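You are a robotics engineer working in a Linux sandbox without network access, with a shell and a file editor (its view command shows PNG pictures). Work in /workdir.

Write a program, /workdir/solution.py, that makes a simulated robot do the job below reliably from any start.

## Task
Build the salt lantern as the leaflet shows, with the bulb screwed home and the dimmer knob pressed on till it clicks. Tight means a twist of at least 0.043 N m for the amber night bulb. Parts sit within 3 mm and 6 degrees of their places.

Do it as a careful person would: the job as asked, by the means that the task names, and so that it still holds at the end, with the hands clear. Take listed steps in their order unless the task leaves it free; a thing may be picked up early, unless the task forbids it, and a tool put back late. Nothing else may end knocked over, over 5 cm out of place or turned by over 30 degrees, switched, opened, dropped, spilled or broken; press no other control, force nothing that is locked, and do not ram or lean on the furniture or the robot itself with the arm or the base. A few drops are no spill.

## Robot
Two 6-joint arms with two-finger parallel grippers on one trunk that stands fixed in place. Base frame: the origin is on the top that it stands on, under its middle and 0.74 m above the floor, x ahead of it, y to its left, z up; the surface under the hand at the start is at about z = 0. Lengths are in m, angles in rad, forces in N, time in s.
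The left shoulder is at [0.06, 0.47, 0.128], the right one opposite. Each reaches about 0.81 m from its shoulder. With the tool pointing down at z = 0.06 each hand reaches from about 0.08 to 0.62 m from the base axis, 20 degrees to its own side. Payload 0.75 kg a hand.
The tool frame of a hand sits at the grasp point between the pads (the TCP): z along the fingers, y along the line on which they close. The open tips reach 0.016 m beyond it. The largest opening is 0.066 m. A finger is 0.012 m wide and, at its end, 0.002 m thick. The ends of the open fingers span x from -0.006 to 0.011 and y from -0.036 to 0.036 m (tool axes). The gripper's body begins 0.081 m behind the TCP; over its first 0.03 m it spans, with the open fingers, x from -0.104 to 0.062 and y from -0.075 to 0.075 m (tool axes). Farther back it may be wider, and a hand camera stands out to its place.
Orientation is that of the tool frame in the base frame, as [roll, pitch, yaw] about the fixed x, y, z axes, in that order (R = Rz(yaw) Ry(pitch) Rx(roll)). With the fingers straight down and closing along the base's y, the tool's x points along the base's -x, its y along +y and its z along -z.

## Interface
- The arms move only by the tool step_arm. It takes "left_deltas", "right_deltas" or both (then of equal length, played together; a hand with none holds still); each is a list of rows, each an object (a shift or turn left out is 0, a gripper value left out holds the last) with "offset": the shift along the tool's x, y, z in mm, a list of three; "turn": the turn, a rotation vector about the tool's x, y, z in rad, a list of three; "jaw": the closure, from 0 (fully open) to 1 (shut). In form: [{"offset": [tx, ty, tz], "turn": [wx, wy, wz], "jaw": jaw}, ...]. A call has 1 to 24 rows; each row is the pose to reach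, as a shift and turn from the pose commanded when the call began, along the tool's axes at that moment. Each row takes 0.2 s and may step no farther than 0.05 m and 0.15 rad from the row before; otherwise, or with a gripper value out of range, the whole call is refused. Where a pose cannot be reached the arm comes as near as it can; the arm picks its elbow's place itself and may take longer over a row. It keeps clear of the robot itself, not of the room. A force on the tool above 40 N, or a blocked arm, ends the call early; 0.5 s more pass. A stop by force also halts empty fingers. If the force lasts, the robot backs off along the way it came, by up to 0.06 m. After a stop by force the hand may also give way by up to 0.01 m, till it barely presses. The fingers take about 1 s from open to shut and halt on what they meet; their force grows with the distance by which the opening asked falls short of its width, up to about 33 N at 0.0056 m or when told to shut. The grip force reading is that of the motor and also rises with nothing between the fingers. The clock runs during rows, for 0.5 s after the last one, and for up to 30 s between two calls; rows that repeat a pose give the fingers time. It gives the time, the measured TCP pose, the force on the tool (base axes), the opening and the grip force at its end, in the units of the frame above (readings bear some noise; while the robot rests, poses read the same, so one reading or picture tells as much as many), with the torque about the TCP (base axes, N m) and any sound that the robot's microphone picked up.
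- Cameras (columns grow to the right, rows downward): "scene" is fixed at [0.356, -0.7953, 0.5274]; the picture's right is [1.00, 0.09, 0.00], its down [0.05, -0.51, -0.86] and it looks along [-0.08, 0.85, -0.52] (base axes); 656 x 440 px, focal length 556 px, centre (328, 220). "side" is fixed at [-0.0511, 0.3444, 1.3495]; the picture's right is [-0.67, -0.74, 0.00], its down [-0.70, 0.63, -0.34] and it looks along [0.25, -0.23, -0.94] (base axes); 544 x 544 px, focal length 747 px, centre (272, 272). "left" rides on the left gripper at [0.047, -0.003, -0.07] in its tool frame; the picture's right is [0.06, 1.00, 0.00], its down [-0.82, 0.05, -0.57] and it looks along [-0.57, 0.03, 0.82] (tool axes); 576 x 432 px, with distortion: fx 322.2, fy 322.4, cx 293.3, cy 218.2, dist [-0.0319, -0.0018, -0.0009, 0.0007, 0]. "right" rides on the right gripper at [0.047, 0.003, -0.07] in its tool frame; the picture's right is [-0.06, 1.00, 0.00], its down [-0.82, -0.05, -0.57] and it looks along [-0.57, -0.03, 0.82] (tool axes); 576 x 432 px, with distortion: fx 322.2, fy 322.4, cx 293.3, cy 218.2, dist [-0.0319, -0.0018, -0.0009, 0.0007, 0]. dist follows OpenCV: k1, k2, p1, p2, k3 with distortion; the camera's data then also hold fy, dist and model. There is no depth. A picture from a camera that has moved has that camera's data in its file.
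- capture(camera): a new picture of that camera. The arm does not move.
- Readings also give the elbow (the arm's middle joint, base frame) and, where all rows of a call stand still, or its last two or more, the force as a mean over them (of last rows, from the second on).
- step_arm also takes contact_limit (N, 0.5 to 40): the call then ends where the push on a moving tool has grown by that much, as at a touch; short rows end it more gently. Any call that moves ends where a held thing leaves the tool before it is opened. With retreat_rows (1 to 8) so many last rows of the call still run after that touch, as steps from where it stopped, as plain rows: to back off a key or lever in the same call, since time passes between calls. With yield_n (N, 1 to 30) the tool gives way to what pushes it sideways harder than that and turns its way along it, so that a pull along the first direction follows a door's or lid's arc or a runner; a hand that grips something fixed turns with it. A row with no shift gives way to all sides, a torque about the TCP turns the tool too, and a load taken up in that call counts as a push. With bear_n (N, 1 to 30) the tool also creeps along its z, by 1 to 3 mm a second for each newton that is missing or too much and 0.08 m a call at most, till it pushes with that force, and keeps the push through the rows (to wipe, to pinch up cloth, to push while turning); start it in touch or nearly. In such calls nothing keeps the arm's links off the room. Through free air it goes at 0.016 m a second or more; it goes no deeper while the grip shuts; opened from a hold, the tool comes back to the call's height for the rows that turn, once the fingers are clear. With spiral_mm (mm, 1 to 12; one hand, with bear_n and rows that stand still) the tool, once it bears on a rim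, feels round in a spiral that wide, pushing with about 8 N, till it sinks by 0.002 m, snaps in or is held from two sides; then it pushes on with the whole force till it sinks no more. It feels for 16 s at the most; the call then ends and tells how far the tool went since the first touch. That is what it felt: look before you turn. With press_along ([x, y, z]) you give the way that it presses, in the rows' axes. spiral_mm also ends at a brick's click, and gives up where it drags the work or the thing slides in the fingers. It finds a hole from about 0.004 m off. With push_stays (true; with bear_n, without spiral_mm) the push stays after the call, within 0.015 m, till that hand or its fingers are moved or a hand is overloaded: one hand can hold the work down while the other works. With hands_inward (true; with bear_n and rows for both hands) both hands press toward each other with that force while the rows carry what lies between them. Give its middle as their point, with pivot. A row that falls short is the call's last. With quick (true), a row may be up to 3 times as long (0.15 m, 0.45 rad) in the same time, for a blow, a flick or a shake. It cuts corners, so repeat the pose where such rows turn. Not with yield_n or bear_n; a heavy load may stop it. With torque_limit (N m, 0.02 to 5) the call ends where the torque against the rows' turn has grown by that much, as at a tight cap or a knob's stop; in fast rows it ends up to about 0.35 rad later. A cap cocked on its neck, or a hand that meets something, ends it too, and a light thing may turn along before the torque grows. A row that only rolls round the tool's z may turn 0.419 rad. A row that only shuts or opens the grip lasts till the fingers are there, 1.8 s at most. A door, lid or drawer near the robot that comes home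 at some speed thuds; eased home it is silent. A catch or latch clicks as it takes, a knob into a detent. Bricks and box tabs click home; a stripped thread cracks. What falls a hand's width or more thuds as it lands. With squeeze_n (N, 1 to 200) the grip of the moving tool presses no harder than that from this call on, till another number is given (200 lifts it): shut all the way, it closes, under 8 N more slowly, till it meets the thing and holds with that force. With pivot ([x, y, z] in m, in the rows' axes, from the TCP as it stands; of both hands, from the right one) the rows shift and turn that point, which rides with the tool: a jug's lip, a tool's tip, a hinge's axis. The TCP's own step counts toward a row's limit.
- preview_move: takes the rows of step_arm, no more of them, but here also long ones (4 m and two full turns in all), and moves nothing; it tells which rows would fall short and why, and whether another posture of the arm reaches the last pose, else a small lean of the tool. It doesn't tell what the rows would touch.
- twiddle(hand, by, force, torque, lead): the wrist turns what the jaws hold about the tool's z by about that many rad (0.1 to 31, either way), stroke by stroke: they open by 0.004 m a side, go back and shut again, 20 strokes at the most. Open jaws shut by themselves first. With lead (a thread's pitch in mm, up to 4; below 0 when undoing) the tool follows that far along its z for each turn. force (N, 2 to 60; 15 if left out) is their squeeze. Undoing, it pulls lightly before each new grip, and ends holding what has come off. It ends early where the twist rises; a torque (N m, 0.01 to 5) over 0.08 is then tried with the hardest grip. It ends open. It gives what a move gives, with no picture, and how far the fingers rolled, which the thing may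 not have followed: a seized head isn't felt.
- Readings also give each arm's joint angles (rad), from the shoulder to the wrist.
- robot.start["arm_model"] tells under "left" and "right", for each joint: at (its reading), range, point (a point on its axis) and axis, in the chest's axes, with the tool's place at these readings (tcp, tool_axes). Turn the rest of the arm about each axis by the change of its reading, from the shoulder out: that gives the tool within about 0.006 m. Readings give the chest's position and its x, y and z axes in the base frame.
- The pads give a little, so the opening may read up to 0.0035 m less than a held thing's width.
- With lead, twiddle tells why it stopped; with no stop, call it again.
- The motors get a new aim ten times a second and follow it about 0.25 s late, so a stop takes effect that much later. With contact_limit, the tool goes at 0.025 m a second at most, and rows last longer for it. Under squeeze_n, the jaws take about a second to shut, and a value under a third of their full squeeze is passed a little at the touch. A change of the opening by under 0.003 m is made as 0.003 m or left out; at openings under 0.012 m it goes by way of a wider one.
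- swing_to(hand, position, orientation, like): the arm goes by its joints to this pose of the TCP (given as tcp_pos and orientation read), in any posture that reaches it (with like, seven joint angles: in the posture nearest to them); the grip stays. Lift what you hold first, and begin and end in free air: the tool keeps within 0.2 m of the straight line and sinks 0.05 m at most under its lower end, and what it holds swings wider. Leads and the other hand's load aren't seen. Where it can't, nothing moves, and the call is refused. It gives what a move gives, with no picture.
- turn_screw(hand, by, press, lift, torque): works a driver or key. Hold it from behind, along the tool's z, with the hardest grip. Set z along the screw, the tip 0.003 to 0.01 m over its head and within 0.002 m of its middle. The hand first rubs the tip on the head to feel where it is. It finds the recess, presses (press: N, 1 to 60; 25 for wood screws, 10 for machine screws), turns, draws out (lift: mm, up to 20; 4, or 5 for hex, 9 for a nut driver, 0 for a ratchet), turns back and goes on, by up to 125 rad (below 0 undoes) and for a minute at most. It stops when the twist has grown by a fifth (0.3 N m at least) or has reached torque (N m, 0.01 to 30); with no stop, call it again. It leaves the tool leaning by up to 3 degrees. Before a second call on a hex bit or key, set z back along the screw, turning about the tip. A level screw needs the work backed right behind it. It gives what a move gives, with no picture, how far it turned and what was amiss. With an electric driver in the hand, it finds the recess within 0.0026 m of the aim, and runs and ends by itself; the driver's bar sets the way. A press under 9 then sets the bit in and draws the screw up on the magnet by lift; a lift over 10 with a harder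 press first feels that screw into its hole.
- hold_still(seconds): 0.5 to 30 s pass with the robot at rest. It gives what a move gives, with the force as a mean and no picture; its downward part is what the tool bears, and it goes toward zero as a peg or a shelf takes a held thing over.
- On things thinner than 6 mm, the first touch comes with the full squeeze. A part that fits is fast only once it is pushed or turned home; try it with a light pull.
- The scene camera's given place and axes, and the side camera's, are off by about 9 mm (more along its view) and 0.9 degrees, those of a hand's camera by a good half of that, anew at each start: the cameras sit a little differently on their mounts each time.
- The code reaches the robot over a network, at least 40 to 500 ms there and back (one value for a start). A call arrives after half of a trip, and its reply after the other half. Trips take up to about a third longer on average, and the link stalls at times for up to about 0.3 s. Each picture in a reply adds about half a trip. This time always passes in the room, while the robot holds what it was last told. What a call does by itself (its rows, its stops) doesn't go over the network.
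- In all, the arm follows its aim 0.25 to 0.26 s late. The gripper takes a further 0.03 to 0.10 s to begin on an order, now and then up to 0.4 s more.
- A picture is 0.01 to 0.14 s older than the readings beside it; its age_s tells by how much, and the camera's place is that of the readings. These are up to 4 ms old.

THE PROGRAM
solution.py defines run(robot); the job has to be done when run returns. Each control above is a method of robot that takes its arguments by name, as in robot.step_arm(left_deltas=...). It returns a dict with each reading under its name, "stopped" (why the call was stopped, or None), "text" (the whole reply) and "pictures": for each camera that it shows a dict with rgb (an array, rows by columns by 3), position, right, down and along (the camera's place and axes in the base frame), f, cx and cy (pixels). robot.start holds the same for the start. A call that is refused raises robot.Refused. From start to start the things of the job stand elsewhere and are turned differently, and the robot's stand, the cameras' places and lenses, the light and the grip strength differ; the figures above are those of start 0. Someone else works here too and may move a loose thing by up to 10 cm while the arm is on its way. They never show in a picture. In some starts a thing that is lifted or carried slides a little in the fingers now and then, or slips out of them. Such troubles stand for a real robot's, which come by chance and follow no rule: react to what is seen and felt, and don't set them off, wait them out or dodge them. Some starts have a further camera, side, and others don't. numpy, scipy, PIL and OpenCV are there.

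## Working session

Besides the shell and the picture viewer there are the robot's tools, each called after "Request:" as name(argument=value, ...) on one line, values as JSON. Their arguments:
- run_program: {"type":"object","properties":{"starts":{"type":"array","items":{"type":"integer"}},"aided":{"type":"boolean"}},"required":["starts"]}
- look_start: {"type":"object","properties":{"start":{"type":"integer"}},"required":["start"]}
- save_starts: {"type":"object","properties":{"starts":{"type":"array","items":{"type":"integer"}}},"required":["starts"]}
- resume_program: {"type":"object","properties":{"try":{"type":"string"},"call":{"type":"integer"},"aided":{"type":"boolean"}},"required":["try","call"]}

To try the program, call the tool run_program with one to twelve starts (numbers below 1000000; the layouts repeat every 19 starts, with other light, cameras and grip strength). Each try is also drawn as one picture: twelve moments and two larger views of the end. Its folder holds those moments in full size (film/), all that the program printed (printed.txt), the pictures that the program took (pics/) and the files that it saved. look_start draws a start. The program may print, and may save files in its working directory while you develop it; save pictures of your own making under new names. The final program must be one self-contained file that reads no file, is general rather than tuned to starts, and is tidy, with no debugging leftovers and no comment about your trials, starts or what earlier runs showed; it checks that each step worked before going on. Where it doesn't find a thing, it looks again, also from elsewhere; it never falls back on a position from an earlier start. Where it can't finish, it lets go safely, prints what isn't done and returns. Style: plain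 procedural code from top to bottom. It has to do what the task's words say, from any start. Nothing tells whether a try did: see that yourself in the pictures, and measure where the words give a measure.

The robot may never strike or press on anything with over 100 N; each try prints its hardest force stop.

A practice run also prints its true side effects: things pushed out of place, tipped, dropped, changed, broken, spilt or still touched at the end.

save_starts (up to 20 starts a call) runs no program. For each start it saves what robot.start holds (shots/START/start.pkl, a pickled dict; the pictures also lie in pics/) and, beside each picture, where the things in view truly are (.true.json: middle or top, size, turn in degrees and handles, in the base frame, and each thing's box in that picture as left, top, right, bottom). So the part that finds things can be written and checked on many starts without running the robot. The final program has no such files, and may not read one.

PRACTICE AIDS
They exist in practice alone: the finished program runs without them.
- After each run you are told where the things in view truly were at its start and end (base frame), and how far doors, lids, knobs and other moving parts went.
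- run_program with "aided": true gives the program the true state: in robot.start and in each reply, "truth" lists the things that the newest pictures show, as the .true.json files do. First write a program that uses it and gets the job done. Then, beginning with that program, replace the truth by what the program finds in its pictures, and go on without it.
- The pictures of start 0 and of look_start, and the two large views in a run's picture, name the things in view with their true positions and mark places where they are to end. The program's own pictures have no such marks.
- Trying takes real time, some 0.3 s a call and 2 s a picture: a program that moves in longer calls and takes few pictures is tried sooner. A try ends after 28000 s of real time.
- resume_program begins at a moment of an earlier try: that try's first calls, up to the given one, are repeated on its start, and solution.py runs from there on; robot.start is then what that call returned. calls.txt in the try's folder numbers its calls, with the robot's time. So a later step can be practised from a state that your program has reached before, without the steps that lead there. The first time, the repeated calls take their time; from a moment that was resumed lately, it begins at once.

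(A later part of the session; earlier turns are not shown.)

```bash
cd /workdir; grep -v "   look\|   carry" runs/018_start0/log.txt | cut -c1-170
```

```text
[34] survey True
[34] MARK surveyed cpu 8.92 wall 66.68
[34] plan post 0 0.00 right 0.00 72.00
[44] held [-0.1  0.1 -1.6  0.   0.1 -0.4] 0.87 F [ 0.8 -0.1 -2.5] gap 25.0
[47] MARK post 0 near cpu 10.41 wall 103.28
[55] ENTER post 0 True 8.53 [1.09, 0.46, 1.33, -0.04, 1.28, 2.67]
[64] ENTER post 0 True 8.82 [1.09, 0.47, 1.33, -0.05, 1.28, 2.68]
[67] seen [0.1 0.4 0.2 0.  0.2 0. ]
[71] placed [-0.3  0.2 -0.1  0.   0.2 -0.4] 0.96
[71] MARK post 0 cpu 12.86 wall 179.73
[71] plan post 1 0.11 right -10.00 72.00
[82] held [-1.   0.1 -1.4 -0.1  0.  -0.8] 0.79 F [-0.1  0.4 -2.5] gap 25.0
[84] MARK post 1 near cpu 14.52 wall 216.16
[92] ENTER post 1 True 7.98 [0.98, 0.6, 1.11, -0.19, 1.27, 1.03]
[101] ENTER post 1 True 7.57 [0.97, 0.63, 1.06, -0.16, 1.32, 1.01]
[104] seen [ 0.1  0.3  0.4  0.1 -0.1  0.4]
[108] placed [ 0.2  0.2  0.  -0.1  0.   0.2] 0.94
[108] MARK post 1 cpu 18.01 wall 293.44
[108] plan post 2 1.48 right 30.00 86.00
[120] held [ 0.8 -0.2  0.5  0.1 -0.8 -0. ] 0.94 F [ 0.2  0.2 -2.5] gap 25.0
[124] MARK post 2 near cpu 19.68 wall 344.44
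[136] ENTER post 2 True 9.76 [0.91, 0.73, 0.92, 0.3, 1.07, 2.38]
[145] ENTER post 2 True 8.22 [0.92, 0.77, 0.83, 0.26, 1.16, 2.41]
[148] seen [-0.2  0.4  0.   0.   0.8  0.1]
[152] placed [-0.2  0.1 -0.2 -0.2  0.1  0. ] 0.95
[152] MARK post 2 cpu 23.11 wall 434.00
[152] plan post 3 0.32 right 10.00 72.00
[165] held [-1.4  0.3 -1.9  0.4 -0.2 -0.1] 0.70 F [-0.1  0.2 -2.5] gap 25.0
[169] MARK post 3 near cpu 25.67 wall 491.48
[177] ENTER post 3 True 8.48 [1.14, 0.67, 0.99, 0.03, 1.24, 2.69]
[186] ENTER post 3 True 9.79 [1.15, 0.71, 0.92, 0.03, 1.3, 2.69]
[189] seen [-0.2 -0.4 -0.1 -0.5 -0.2  0.3]
[193] placed [-0.5  0.3 -0.6  0.1  0.2  0.4] 0.90
[193] MARK post 3 cpu 28.41 wall 573.86
[193] plan tile 0 2.20 left -30.00 70.00
[205] held [-1.6  0.1  0.3  0.   0.2 -0.5] 0.97 F [-0.3 -1.1 -4.1] gap 11.2
[208] MARK tile 0 near cpu 30.50 wall 615.57
[219] ENTER tile 0 True 7.63 [-1.21, 0.66, 0.74, 0.46, 1.52, -1.16]
[224] seen [ 0.3 -2.3  3.4 -0.1 -0.3 -0.3]
[228] placed [ 0.2 -1.  -0.2 -0.1 -0.3 -0.2] 0.95
[228] MARK tile 0 cpu 32.98 wall 685.95
[228] plan tile 1 0.93 left -20.00 70.00
[239] held [-0.6 -0.1  1.   0.3 -1.2  0.4] 0.87 F [-0.3 -0.2 -4.6] gap 11.2
[242] MARK tile 1 near cpu 35.60 wall 727.70
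[253] ENTER tile 1 True 9.07 [-0.81, 0.61, 0.79, -0.27, 1.51, 0.78]
[258] seen [ 0.3 -0.9  0.7  0.1  0.4  0.1]
[262] placed [ 0.8 -1.   0.  -0.3 -0.8  0.1] 0.92
[262] MARK tile 1 cpu 38.76 wall 797.54
[262] plan tile 2 0.38 left 0.00 56.00
[275] held [ 0.2  0.  -0.2  0.1  0.8  0.1] 1.00 F [-0.1 -0.3 -4.5] gap 11.2
[279] MARK tile 2 near cpu 40.98 wall 848.91
[286] ENTER tile 2 True 3.37 [-0.93, 0.46, 1.03, -0.01, 1.65, 2.24]
[291] seen [-0.3 -0.7  1.1  0.4  0.1 -0.2]
[295] placed [ 0.8 -0.8 -0.4 -0.  -0.9  0.2] 0.94
[295] MARK tile 2 cpu 42.43 wall 909.94
[295] plan tile 3 0.00 left 0.00 56.00
[306] look ('left',) [False] tile3:1.00/13 plinth:1.00/24
[306] held [ 0.9 -0.1  1.5 -0.2 -0.2 -0. ] 1.00 F [ 0.1 -1.  -3.6] gap 11.2
[309] MARK tile 3 near cpu 44.77 wall 954.17
[316] ENTER tile 3 True 9.55 [-1.08, 0.52, 0.94, -0.02, 1.68, -2.62]
[321] seen [-1.2 -0.5 -0.2 -0.3  0.2 -0.2]
[325] placed [ 0.   0.7 -0.5  0.   0.3  0. ] 0.99
[325] MARK tile 3 cpu 46.31 wall 1015.51
[325] plan roof 0.00 left 0.00 9.50
[336] look ('left',) [False] roof:0.98/64
[336] held [ 0.4 -0.2 -0.3  0.1 -0.2 -0. ] 0.98 F [ 0.6 -0.7 -3.4] gap 50.2
[338] MARK roof near cpu 49.21 wall 1056.69
[342] look ('left', 'right') [False, True] board:1.00/132 roof:0.88/285 plinth:0.62/16
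[345] look ('left', 'right') [False, True] board:0.99/130 roof:0.85/299
[345] ENTER roof True 8.52 [-0.93, 0.49, 1.12, -0.02, 1.54, -0.9]
[348] look ('left', 'right') [False, True] board:1.00/128 post1:0.68/22 roof:0.87/297
[348] seen [ 0.5 -0.8  0.6 -0.1 -0.2 -0.1]
[352] placed [ 0.1 -0.3  0.6 -0.1 -0.1  0. ] 0.88
[352] MARK roof cpu 50.46 wall 1086.42
[352] END cpu 50.46
```

```bash
cd /workdir; for s in 1 2; do echo == $s; grep -v "   look\|   carry" runs/018_start$s/log.txt | cut -c1-150 | grep -v "^ \|^Trace\|MARK.*near"; done
```

```text
== 1
[30] survey True
[30] MARK surveyed cpu 7.41 wall 59.80
[30] plan post 0 0.12 right 10.00 72.00
[41] held [ 0.3 -0.  -1.6  1.5  0.   1. ] 0.91 F [ 0.   0.4 -2.6] gap 25.2
[51] ENTER post 0 True 8.81 [1.08, 0.64, 1.04, -0.2, 1.32, -2.18]
[60] ENTER post 0 False 0.07 [1.06, 0.67, 0.97, -0.15, 1.39, -2.21]
[73] ENTER post 0 True 8.91 [1.06, 0.66, 1.01, -0.15, 1.35, -2.19]
[76] seen [-0.2 -0.4  0.2  0.3 -0.1 -0.1]
[80] placed [-0.2 -0.3 -0.  -0.2 -0.   0.4] 0.94
[80] MARK post 0 cpu 14.18 wall 236.37
[80] plan post 1 2.59 left -40.00 86.00
[93] held [-1.  -0.2 -2.6 -0.5 -0.9  1. ] 0.97 F [ 1.7 -2.1  0.1] gap 24.8
[108] ENTER post 1 True 9.35 [-1.19, 0.22, 1.85, 0.79, 1.12, -1.89]
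[117] ENTER post 1 True 7.95 [-1.18, 0.22, 1.83, 0.74, 1.13, -1.84]
[120] seen [ 0.1 -0.3  0.1  0.1 -0.3  0.1]
[124] placed [ 0.3 -0.2  0.5  0.1 -0.1  1. ] 0.87
[124] MARK post 1 cpu 19.52 wall 382.91
[124] plan post 2 0.53 right 10.00 72.00
[135] held [-1.2 -0.1 -2.8 -0.2 -0.4  0.1] 0.74 F [ 0.3  0.9 -1.4] gap 25.2
[150] ENTER post 2 True 8.98 [1.23, 0.65, 1.05, 0.07, 1.2, 2.6]
[159] ENTER post 2 True 8.52 [1.24, 0.71, 0.93, 0.04, 1.32, 2.63]
[162] seen [-0.   0.7  0.5  0.8  0.1  0.3]
[166] placed [-0.2  1.1  0.2  0.4  0.   0.1] 0.86
[166] MARK post 2 cpu 24.67 wall 527.68
[166] plan post 3 0.00 right 0.00 72.00
[177] held [-1.6  0.2 -1.8  1.2  0.2 -0.2] 0.94 F [-0.3 -0.2 -3.2] gap 25.2
[188] ENTER post 3 True 9.49 [1.18, 0.48, 1.31, -0.06, 1.3, 2.61]
[197] ENTER post 3 True 9.14 [1.18, 0.5, 1.27, -0.07, 1.35, 2.62]
[200] seen [-0.1  0.4  0.4  0.3  0.4  0.2]
[204] placed [-0.2  0.4 -0.5  0.   0.3  0.1] 0.92
[204] MARK post 3 cpu 28.66 wall 654.78
[204] plan tile 0 0.20 left 0.00 56.00
[216] held [-0.5  0.2 -0.3  0.4  0.3 -0.1] 1.00 F [ 0.9 -0.5 -4.3] gap 11.2
[225] ENTER tile 0 True 2.08 [-0.9, 0.52, 0.9, -0.09, 1.72, 0.45]
[230] seen [  8.3 -29.3  27.1 -25.3  -1.6  -1.4]
[234] placed [0. 0. 0. 0. 0. 0.] 0.44
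[234] MARK tile 0 cpu 35.11 wall 772.96
[234] plan tile 1 0.40 left 0.00 70.00
[247] held [-2.6 -0.   0.   0.  -0.1  0.3] 0.93 F [ 1.1 -0.4 -4.8] gap 11.2
[262] ENTER tile 1 False -1.10 [-0.96, 0.18, 1.37, -0.11, 1.56, 1.96]
[270] ENTER tile 1 False -0.97 [-0.94, 0.19, 1.36, -0.15, 1.56, 1.98]
[278] ENTER tile 1 False -0.69 [-0.93, 0.19, 1.35, -0.17, 1.57, 1.99]
[286] ENTER tile 1 False -1.06 [-0.92, 0.2, 1.34, -0.2, 1.59, 2.01]
[294] ENTER tile 1 False -1.03 [-0.91, 0.21, 1.33, -0.21, 1.6, 2.02]
[302] ENTER tile 1 False -0.29 [-0.9, 0.22, 1.33, -0.23, 1.61, 2.02]
[310] ENTER tile 1 False -0.19 [-0.89, 0.22, 1.33, -0.26, 1.61, 2.03]
[311] Traceback (most recent call last):
<run_path>.Setback: no entry

[311] END cpu 43.40
== 2
[36] survey True
[36] MARK surveyed cpu 11.54 wall 75.30
[36] plan post 0 0.45 right 20.00 72.00
[47] held [ 1.2 -0.6 -1.8  0.8 -1.3  0.5] 0.89 F [-0.1  0.1 -2.8] gap 25.0
[59] ENTER post 0 True 6.97 [0.92, 0.63, 1.11, 0.32, 1.11, 2.23]
[68] ENTER post 0 True 8.26 [0.93, 0.68, 1.0, 0.27, 1.22, 2.28]
[71] seen [-0.1 -0.1 -0.2  0.1 -0.2 -0.6]
[75] placed [-0.1 -0.2  0.4 -0.1  0.1 -0.4] 0.92
[75] MARK post 0 cpu 18.37 wall 223.61
[75] plan post 1 0.00 right 0.00 72.00
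[88] held [ 0.1  0.2 -2.9  0.6 -0.1 -0.1] 0.91 F [ 1.6  1.7 -1.8] gap 25.0
[99] ENTER post 1 True 8.61 [1.17, 0.57, 1.16, 0.01, 1.36, 2.6]
[108] ENTER post 1 True 7.99 [1.18, 0.6, 1.09, -0.01, 1.44, 2.6]
[111] seen [ 0.1 -0.2  0.4 -0.2  0.2 -0.3]
[115] placed [ 0.1 -0.  -0.4 -0.3  0.1 -0.1] 0.96
[115] MARK post 1 cpu 23.57 wall 364.37
[115] plan post 2 0.00 right 0.00 72.00
[127] held [-0.7 -0.1 -2.4 -0.7 -0.2  0.2] 0.86 F [-0.2  0.8 -1.8] gap 25.0
[138] ENTER post 2 True 8.54 [1.04, 0.29, 1.59, 0.04, 1.2, 2.46]
[147] ENTER post 2 True 9.77 [1.05, 0.3, 1.59, 0.03, 1.2, 2.47]
[150] seen [-0.1  0.1  0.4  0.3  0.2  0.4]
[154] placed [-0.2  0.1 -0.2  0.1  0.2  0.2] 0.94
[154] MARK post 2 cpu 27.85 wall 498.28
[154] plan post 3 0.00 right 0.00 72.00
[166] held [ 0.1  0.1 -1.   0.4  0.  -0.2] 0.88 F [ 0.5 -0.6 -2. ] gap 25.0
[176] ENTER post 3 True 8.29 [0.9, 0.53, 1.21, 0.02, 1.32, 0.75]
[185] ENTER post 3 True 8.74 [0.88, 0.56, 1.15, 0.06, 1.39, 0.73]
[188] seen [0.5 0.7 0.7 0.3 0.  0.2]
[192] placed [ 0.5  0.4  0.9 -0.2 -0.1 -0. ] 0.89
[192] MARK post 3 cpu 31.95 wall 626.41
[192] plan tile 0 0.38 left 0.00 56.00
[204] look ('left',) [False] tile0:0.72/25
[204] held [ 1.1  0.2 -0.3  0.4 -1.2  0. ] 0.72 F [ 0.6 -0.2 -4.6] gap 11.4
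[219] ENTER tile 0 False 0.94 [-1.0, 0.44, 1.05, -0.1, 1.63, 1.92]
[227] ENTER tile 0 False 1.07 [-1.0, 0.44, 1.04, -0.11, 1.63, 1.91]
[235] ENTER tile 0 False 1.12 [-1.0, 0.43, 1.06, -0.11, 1.62, 1.91]
[243] ENTER tile 0 False 0.81 [-1.0, 0.44, 1.04, -0.11, 1.63, 1.91]
[251] ENTER tile 0 False 0.95 [-1.0, 0.43, 1.05, -0.11, 1.62, 1.91]
[259] ENTER tile 0 False 0.63 [-1.0, 0.44, 1.05, -0.1, 1.62, 1.91]
[267] ENTER tile 0 False 0.86 [-1.0, 0.43, 1.05, -0.1, 1.62, 1.91]
[268] Traceback (most recent call last):
<run_path>.Setback: no entry

[268] END cpu 41.13
```

View /workdir/runs/018_start0/film.png

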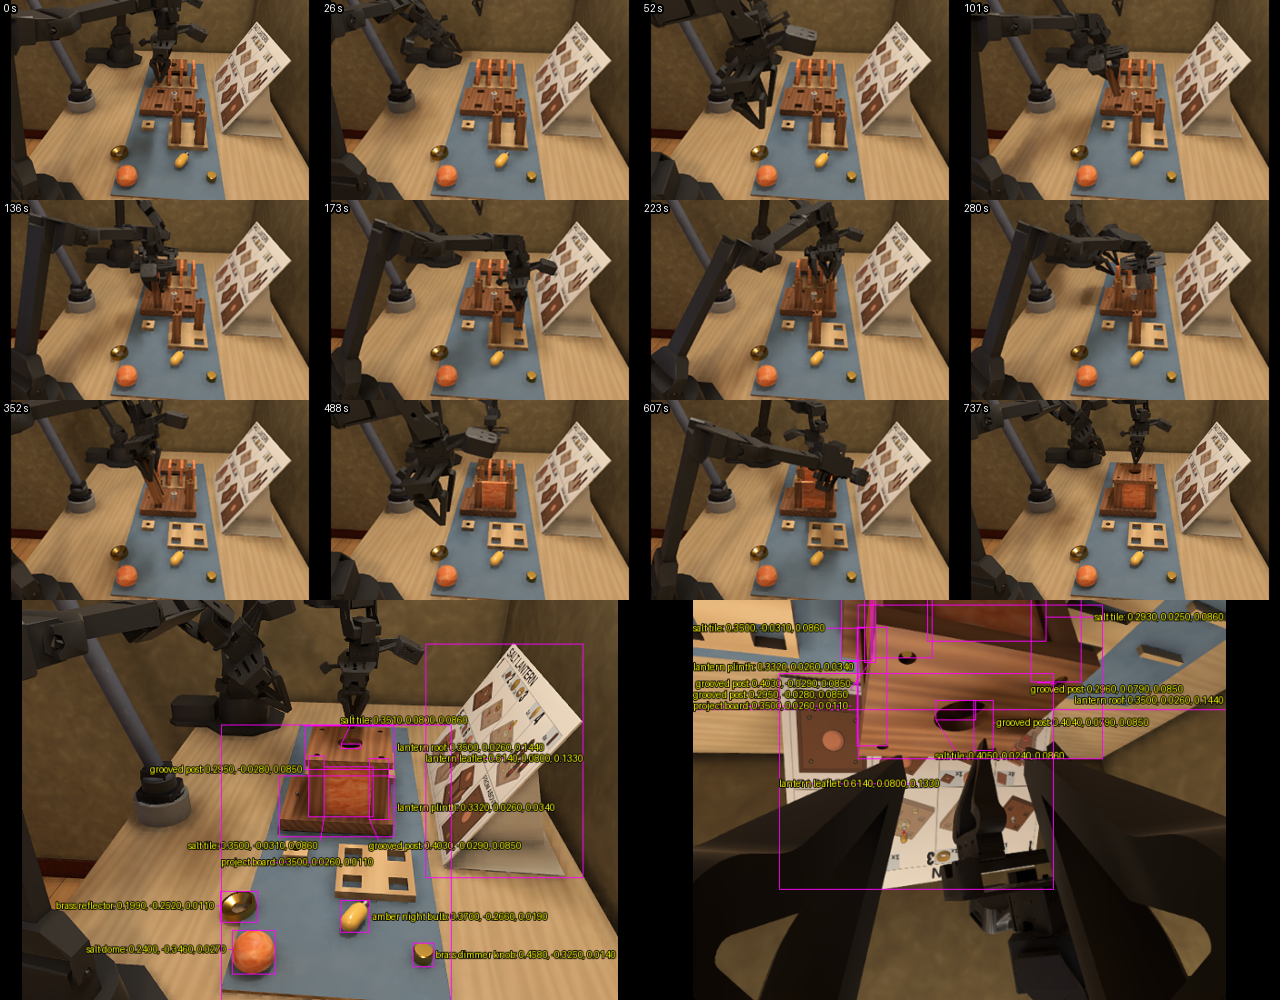

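```bash
cd /workdir; for s in 0 1 2; do echo == $s; sed -n '/plan tile 0/,$p' runs/018_start$s/log.txt | cut -c1-150 | grep -v "MARK" | head -$((s==0?38:s==1?32:26)); done
```

```text
== 0
[193] plan tile 0 2.20 left -30.00 70.00
[205] held [-1.6  0.1  0.3  0.   0.2 -0.5] 0.97 F [-0.3 -1.1 -4.1] gap 11.2
[209]    carry off [-0.3  3.3 -5.4  0.8 -0.3 -0. ] F [-2.7  5.9 -4.1] gap 11.2
[210]    carry off [-0.2  1.3 -1.7  0.1 -0.3 -0.1] F [-1.8  4.5 -3.9] gap 11.2
[212]    look  off [ 0.9  1.4  0.1 -1.  -2.8 -2. ] slip [-1.8 -1.5 -2.1 -1.5 -0.8  2.2] 0.80/98
[213]    carry off [ -0.    1.6 -11.5   0.7  -1.4  -0. ] F [ 2.3 -5.9 -1.3] gap 11.2
[214]    carry off [ 0.7 -0.6 -1.6 -0.  -0.2 -0.1] F [-3.   6.5 -4.3] gap 11.2
[216]    look  off [ 1.1  0.9 -2.3  0.8  0.4  0.6] slip [-1.8 -0.8 -1.2 -1.4 -0.   1.3] 0.84/108
[217]    carry off [ 0.1  0.4 -2.2  0.1 -0.2 -0.2] F [ 2.7 -6.8 -0.4] gap 11.2
[219]    look  off [ 1.   0.8 -2.6  0.2 -0.5 -0. ] slip [-1.6 -0.7 -1.3 -1.9  0.1  1.2] 0.84/116
[219] ENTER tile 0 True 7.63 [-1.21, 0.66, 0.74, 0.46, 1.52, -1.16]
[222]    carry off [ 0.6 -1.6  4.6 -0.3 -0.1 -0.5] F [-1.6 -0.  11.4] gap 11.2
[224]    look  off [ 0.3 -2.3  4.4 -0.1 -0.3 -0.3] slip [-2.4 -0.7 -0.8 -2.2  0.3  1. ] 0.94/64
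[224] seen [ 0.3 -2.3  3.4 -0.1 -0.3 -0.3]
[228] placed [ 0.2 -1.  -0.2 -0.1 -0.3 -0.2] 0.95
[228] plan tile 1 0.93 left -20.00 70.00
[239] held [-0.6 -0.1  1.   0.3 -1.2  0.4] 0.87 F [-0.3 -0.2 -4.6] gap 11.2
[243]    carry off [ 1.4  0.9 -2.5  0.2 -0.1  0.1] F [ 0.9 -0.8 -1.5] gap 11.2
[244]    carry off [-0.5  1.3 -1.8  0.4  0.1  0.1] F [-3.4  3.3 -4.2] gap 11.2
[246]    look  off [ 3.9  4.6 -2.   2.2 -1.9  1.3] slip [ 0.5  0.6  0.2 -2.   0.7  0.1] 0.81/161
[247]    carry off [-0.8  1.1 -9.4  1.   0.9  0.2] F [ 4.8 -6.  -0.2] gap 11.2
[248]    carry off [-0.3  0.  -1.4  0.  -0.2 -0.1] F [-3.6  3.9 -4.9] gap 11.2
[250]    look  off [-0.8  0.  -0.5 -0.3  0.6 -0.2] slip [ 0.5  0.1 -0.4 -1.4  0.3 -0.1] 0.82/160
[251]    carry off [ 0.7  1.5 -4.   0.1  0.3  0.2] F [ 4.  -4.1 -1.1] gap 11.2
[253]    look  off [ 1.2  1.1 -4.1  0.1  0.7 -0.1] slip [ 0.3 -0.3 -0.5 -0.9  0.  -0. ] 0.85/150
[253] ENTER tile 1 True 9.07 [-0.81, 0.61, 0.79, -0.27, 1.51, 0.78]
[256]    carry off [ 0.4 -1.5  2.7 -0.5  0.3  0.4] F [-0.3  2.5 11.6] gap 11.2
[258]    look  off [ 0.3 -0.9  1.7  0.1  0.4  0.1] slip [ 0.6 -0.3 -0.4 -0.8  0.6  0. ] 0.93/59
[258] seen [ 0.3 -0.9  0.7  0.1  0.4  0.1]
[262] placed [ 0.8 -1.   0.  -0.3 -0.8  0.1] 0.92
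[262] plan tile 2 0.38 left 0.00 56.00
[275] held [ 0.2  0.  -0.2  0.1  0.8  0.1] 1.00 F [-0.1 -0.3 -4.5] gap 11.2
[280]    carry off [ 0.3  0.9 -0.3  0.1 -0.2 -0. ] F [-2.6  2.8 -4. ] gap 11.2
[281]    carry off [ 0.7 -0.3 -1.3  0.1 -0.2  0.1] F [-2.8  3.3 -3.6] gap 11.2
[283]    look  off [ 0.4  0.6  0.7  0.9  0.2 -0. ] slip [-0.3 -0.8 -2.4 -0.3  0.   0.2] 0.99/70
[284]    carry off [ 0.3  0.5  1.9 -0.1  0.1 -0. ] F [ 1.7 -2.3 -0.8] gap 11.2
[286]    look  off [-0.6 -0.3  1.6 -0.2 -0.1  0. ] slip [-0.5 -0.9 -2.4 -0.1  0.   0.2] 0.86/69
[286] ENTER tile 2 True 3.37 [-0.93, 0.46, 1.03, -0.01, 1.65, 2.24]
== 1
[204] plan tile 0 0.20 left 0.00 56.00
[216] held [-0.5  0.2 -0.3  0.4  0.3 -0.1] 1.00 F [ 0.9 -0.5 -4.3] gap 11.2
[219]    carry off [ 0.1  1.3 -3.7  0.6  0.2 -0.1] F [-2.1  4.3 -3.9] gap 11.2
[220]    carry off [ 0.4 -0.6 -1.7  0.1 -0.1 -0.1] F [-3.7  3.8 -4.3] gap 11.2
[222]    look  off [ 3.5  0.2 -0.6 -0.  -0.9 -0.3] slip [ 1.2  0.8 -0.9 -0.5  0.2  0. ] 0.88/128
[223]    carry off [ 1.8 -0.8  4.  -0.3 -0.4 -0.1] F [ 3.  -3.1  5.8] gap 11.2
[225]    look  off [ 3.1 -0.7  2.9 -0.3 -0.9  0.2] slip [ 2.3  1.  -0.2 -1.   0.2 -0.1] 0.91/111
[225] ENTER tile 0 True 2.08 [-0.9, 0.52, 0.9, -0.09, 1.72, 0.45]
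[228]    carry off [ 8.5 -0.6 24.3 -1.9 -1.3 -0.5] F [-3.2  7.8 22.9] gap 11.2
[230]    look  off [  8.3 -29.3  28.1 -25.3  -1.6  -1.4] slip [ -3.7   0.4   0.8  -1.1 -23.1   0.8] 0.60/58
[230] seen [  8.3 -29.3  27.1 -25.3  -1.6  -1.4]
[234] placed [0. 0. 0. 0. 0. 0.] 0.44
[234] plan tile 1 0.40 left 0.00 70.00
[247] held [-2.6 -0.   0.   0.  -0.1  0.3] 0.93 F [ 1.1 -0.4 -4.8] gap 11.2
[252]    carry off [ 0.   0.2 -1.6  0.1 -0.   0.1] F [-0.5 -0.1 -1.5] gap 11.2
[253]    carry off [ 0.7 -0.1 -1.6 -0.  -0.2 -0. ] F [-2.3  2.1 -3.8] gap 11.2
[255]    look  off [ 1.9 -4.4 -3.3 -0.5 -1.3  0.3] slip [ 0.9 -0.7  1.   1.4  0.5 -0.2] 0.77/104
[256]    carry off [-0.  -0.4 -3.3  0.2 -0.3  0.2] F [ 1.9 -3.5 -0.1] gap 11.2
[257]    carry off [ 0.7  0.   0.9 -0.  -0.1  0.2] F [-1.5  1.3 -2.9] gap 11.2
[259]    look  off [ 0.1  0.3  0.6  0.1 -0.4  0.3] slip [ 0.8 -1.   0.7  1.8  0.3 -0.2] 0.85/104
[260]    carry off [-2.8  0.5  6.6 -0.3  1.1  0. ] F [ 0.2 -0.4 13. ] gap 11.2
[262]    look  off [-3.6 -1.5  6.1 -2.1  0.7  0.4] slip [ 0.6 -0.9  0.8  2.4  2.  -0.5] 0.91/104
[262] ENTER tile 1 False -1.10 [-0.96, 0.18, 1.37, -0.11, 1.56, 1.96]
[264]    carry off [ 0.2  0.7 -1.3  0.1 -0.2  0.1] F [ 2.  -3.5 -0.3] gap 11.2
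[265]    carry off [-0.6 -0.  -0.3 -0.2  0.1 -0.1] F [-2.1  2.7 -3.8] gap 11.2
[267]    look  off [-1.9 -0.2 -0.6 -0.2  0.1 -0.2] slip [ 0.7 -1.1  0.7  2.6  2.  -0.4] 0.84/103
[268]    carry off [-2.8  0.8  6.  -0.3  1.   0. ] F [-1.2  0.2 13.5] gap 11.2
[270]    look  off [-4.3 -0.9  6.  -1.9  1.2  0.4] slip [ 0.5 -1.   0.7  2.6  3.6 -0.7] 0.89/105
[270] ENTER tile 1 False -0.97 [-0.94, 0.19, 1.36, -0.15, 1.56, 1.98]
[272]    carry off [-0.4 -1.3 -1.8  0.1 -0.3  0.1] F [ 2.9 -4.2 -1. ] gap 11.2
[273]    carry off [-0.6 -1.1 -0.7  0.   0.1 -0.1] F [-2.   3.  -3.6] gap 11.2
[275]    look  off [-1.9 -1.  -0.9  0.1  0.1 -0.1] slip [ 0.5 -1.1  0.7  2.7  3.6 -0.6] 0.90/105
== 2
[192] plan tile 0 0.38 left 0.00 56.00
[204] look ('left',) [False] tile0:0.72/25
[204] held [ 1.1  0.2 -0.3  0.4 -1.2  0. ] 0.72 F [ 0.6 -0.2 -4.6] gap 11.4
[209]    carry off [-1.1 -0.7 -2.4 -0.1 -0.1 -0.3] F [ 1.  -1.9 -1.2] gap 11.4
[210]    carry off [ 0.7 -0.6 -0.7 -0.1 -0.2 -0.1] F [-2.6  3.6 -4.9] gap 11.4
[212]    look  off [ 3.9 -2.4  0.1 -1.3 -2.2  0.7] slip [ 2.3 -1.4 -2.5  2.5  0.2 -0.9] 0.91/80
[213]    carry off [ 2.  -1.4 -6.9  0.4 -1.   0.3] F [ 3.3 -5.9 -0.6] gap 11.4
[214]    carry off [ 0.6  0.2 -0.3  0.  -0.  -0.1] F [-2.   3.6 -3.3] gap 11.4
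[216]    look  off [ 0.4  1.1 -0.8  0.2  0.1 -0.2] slip [ 2.5 -1.4 -2.3  2.6 -0.1 -0.8] 0.88/81
[217]    carry off [-0.3 -0.7  5.1  0.1  0.8  0.2] F [ 3.  -4.4  3.3] gap 11.4
[219]    look  off [ 0.1  0.6  4.1 -0.1  0.6 -0.4] slip [ 2.1 -1.8 -1.5  2.9  0.  -0.1] 0.88/73
[219] ENTER tile 0 False 0.94 [-1.0, 0.44, 1.05, -0.1, 1.63, 1.92]
[221]    carry off [ 0.1 -0.1 -3.   0.3 -0.3  0.2] F [ 2.4 -5.1  0.4] gap 11.4
[222]    carry off [-0.6 -0.8  1.1 -0.2 -0.1  0.3] F [-3.   4.  -4.6] gap 11.4
[224]    look  off [-0.7  0.1  1.  -0.2  0.1  0.3] slip [ 2.3 -1.8 -1.6  2.9  0.  -0.1] 0.94/82
[225]    carry off [-0.5  0.2  4.5  0.1  0.5  0.1] F [ 3.2 -4.5  2.9] gap 11.4
[227]    look  off [-0.6  1.3  3.9  0.2  0.4 -0. ] slip [ 2.3 -2.  -1.4  3.1 -0.1 -0. ] 0.89/73
[227] ENTER tile 0 False 1.07 [-1.0, 0.44, 1.04, -0.11, 1.63, 1.91]
[229]    carry off [ 1.2 -0.3 -1.2  0.3 -0.1 -0.1] F [ 2.3 -5.3 -0.8] gap 11.4
[230]    carry off [-0.4  0.1  0.6  0.2  0.1  0. ] F [-2.5  4.3 -4.4] gap 11.4
[232]    look  off [-0.7  0.6  0.6 -0.1  0.3  0.1] slip [ 2.3 -2.  -1.5  3.   0.1 -0.1] 0.91/81
[233]    carry off [ 0.1 -0.6  4.3 -0.   0.7  0.2] F [ 3.2 -4.6  2. ] gap 11.4
[235]    look  off [0.1 0.9 3.9 0.1 0.6 0.3] slip [ 2.2 -2.1 -1.4  3.1 -0.1 -0.1] 0.91/74
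[235] ENTER tile 0 False 1.12 [-1.0, 0.43, 1.06, -0.11, 1.62, 1.91]
[237]    carry off [ 0.5 -0.6 -0.6 -0.1 -0.2 -0.1] F [ 4.3 -5.2 -0.6] gap 11.4
[238]    carry off [-0.3 -0.2  1.4 -0.   0.   0.1] F [-2.1  3.8 -3.8] gap 11.4
```

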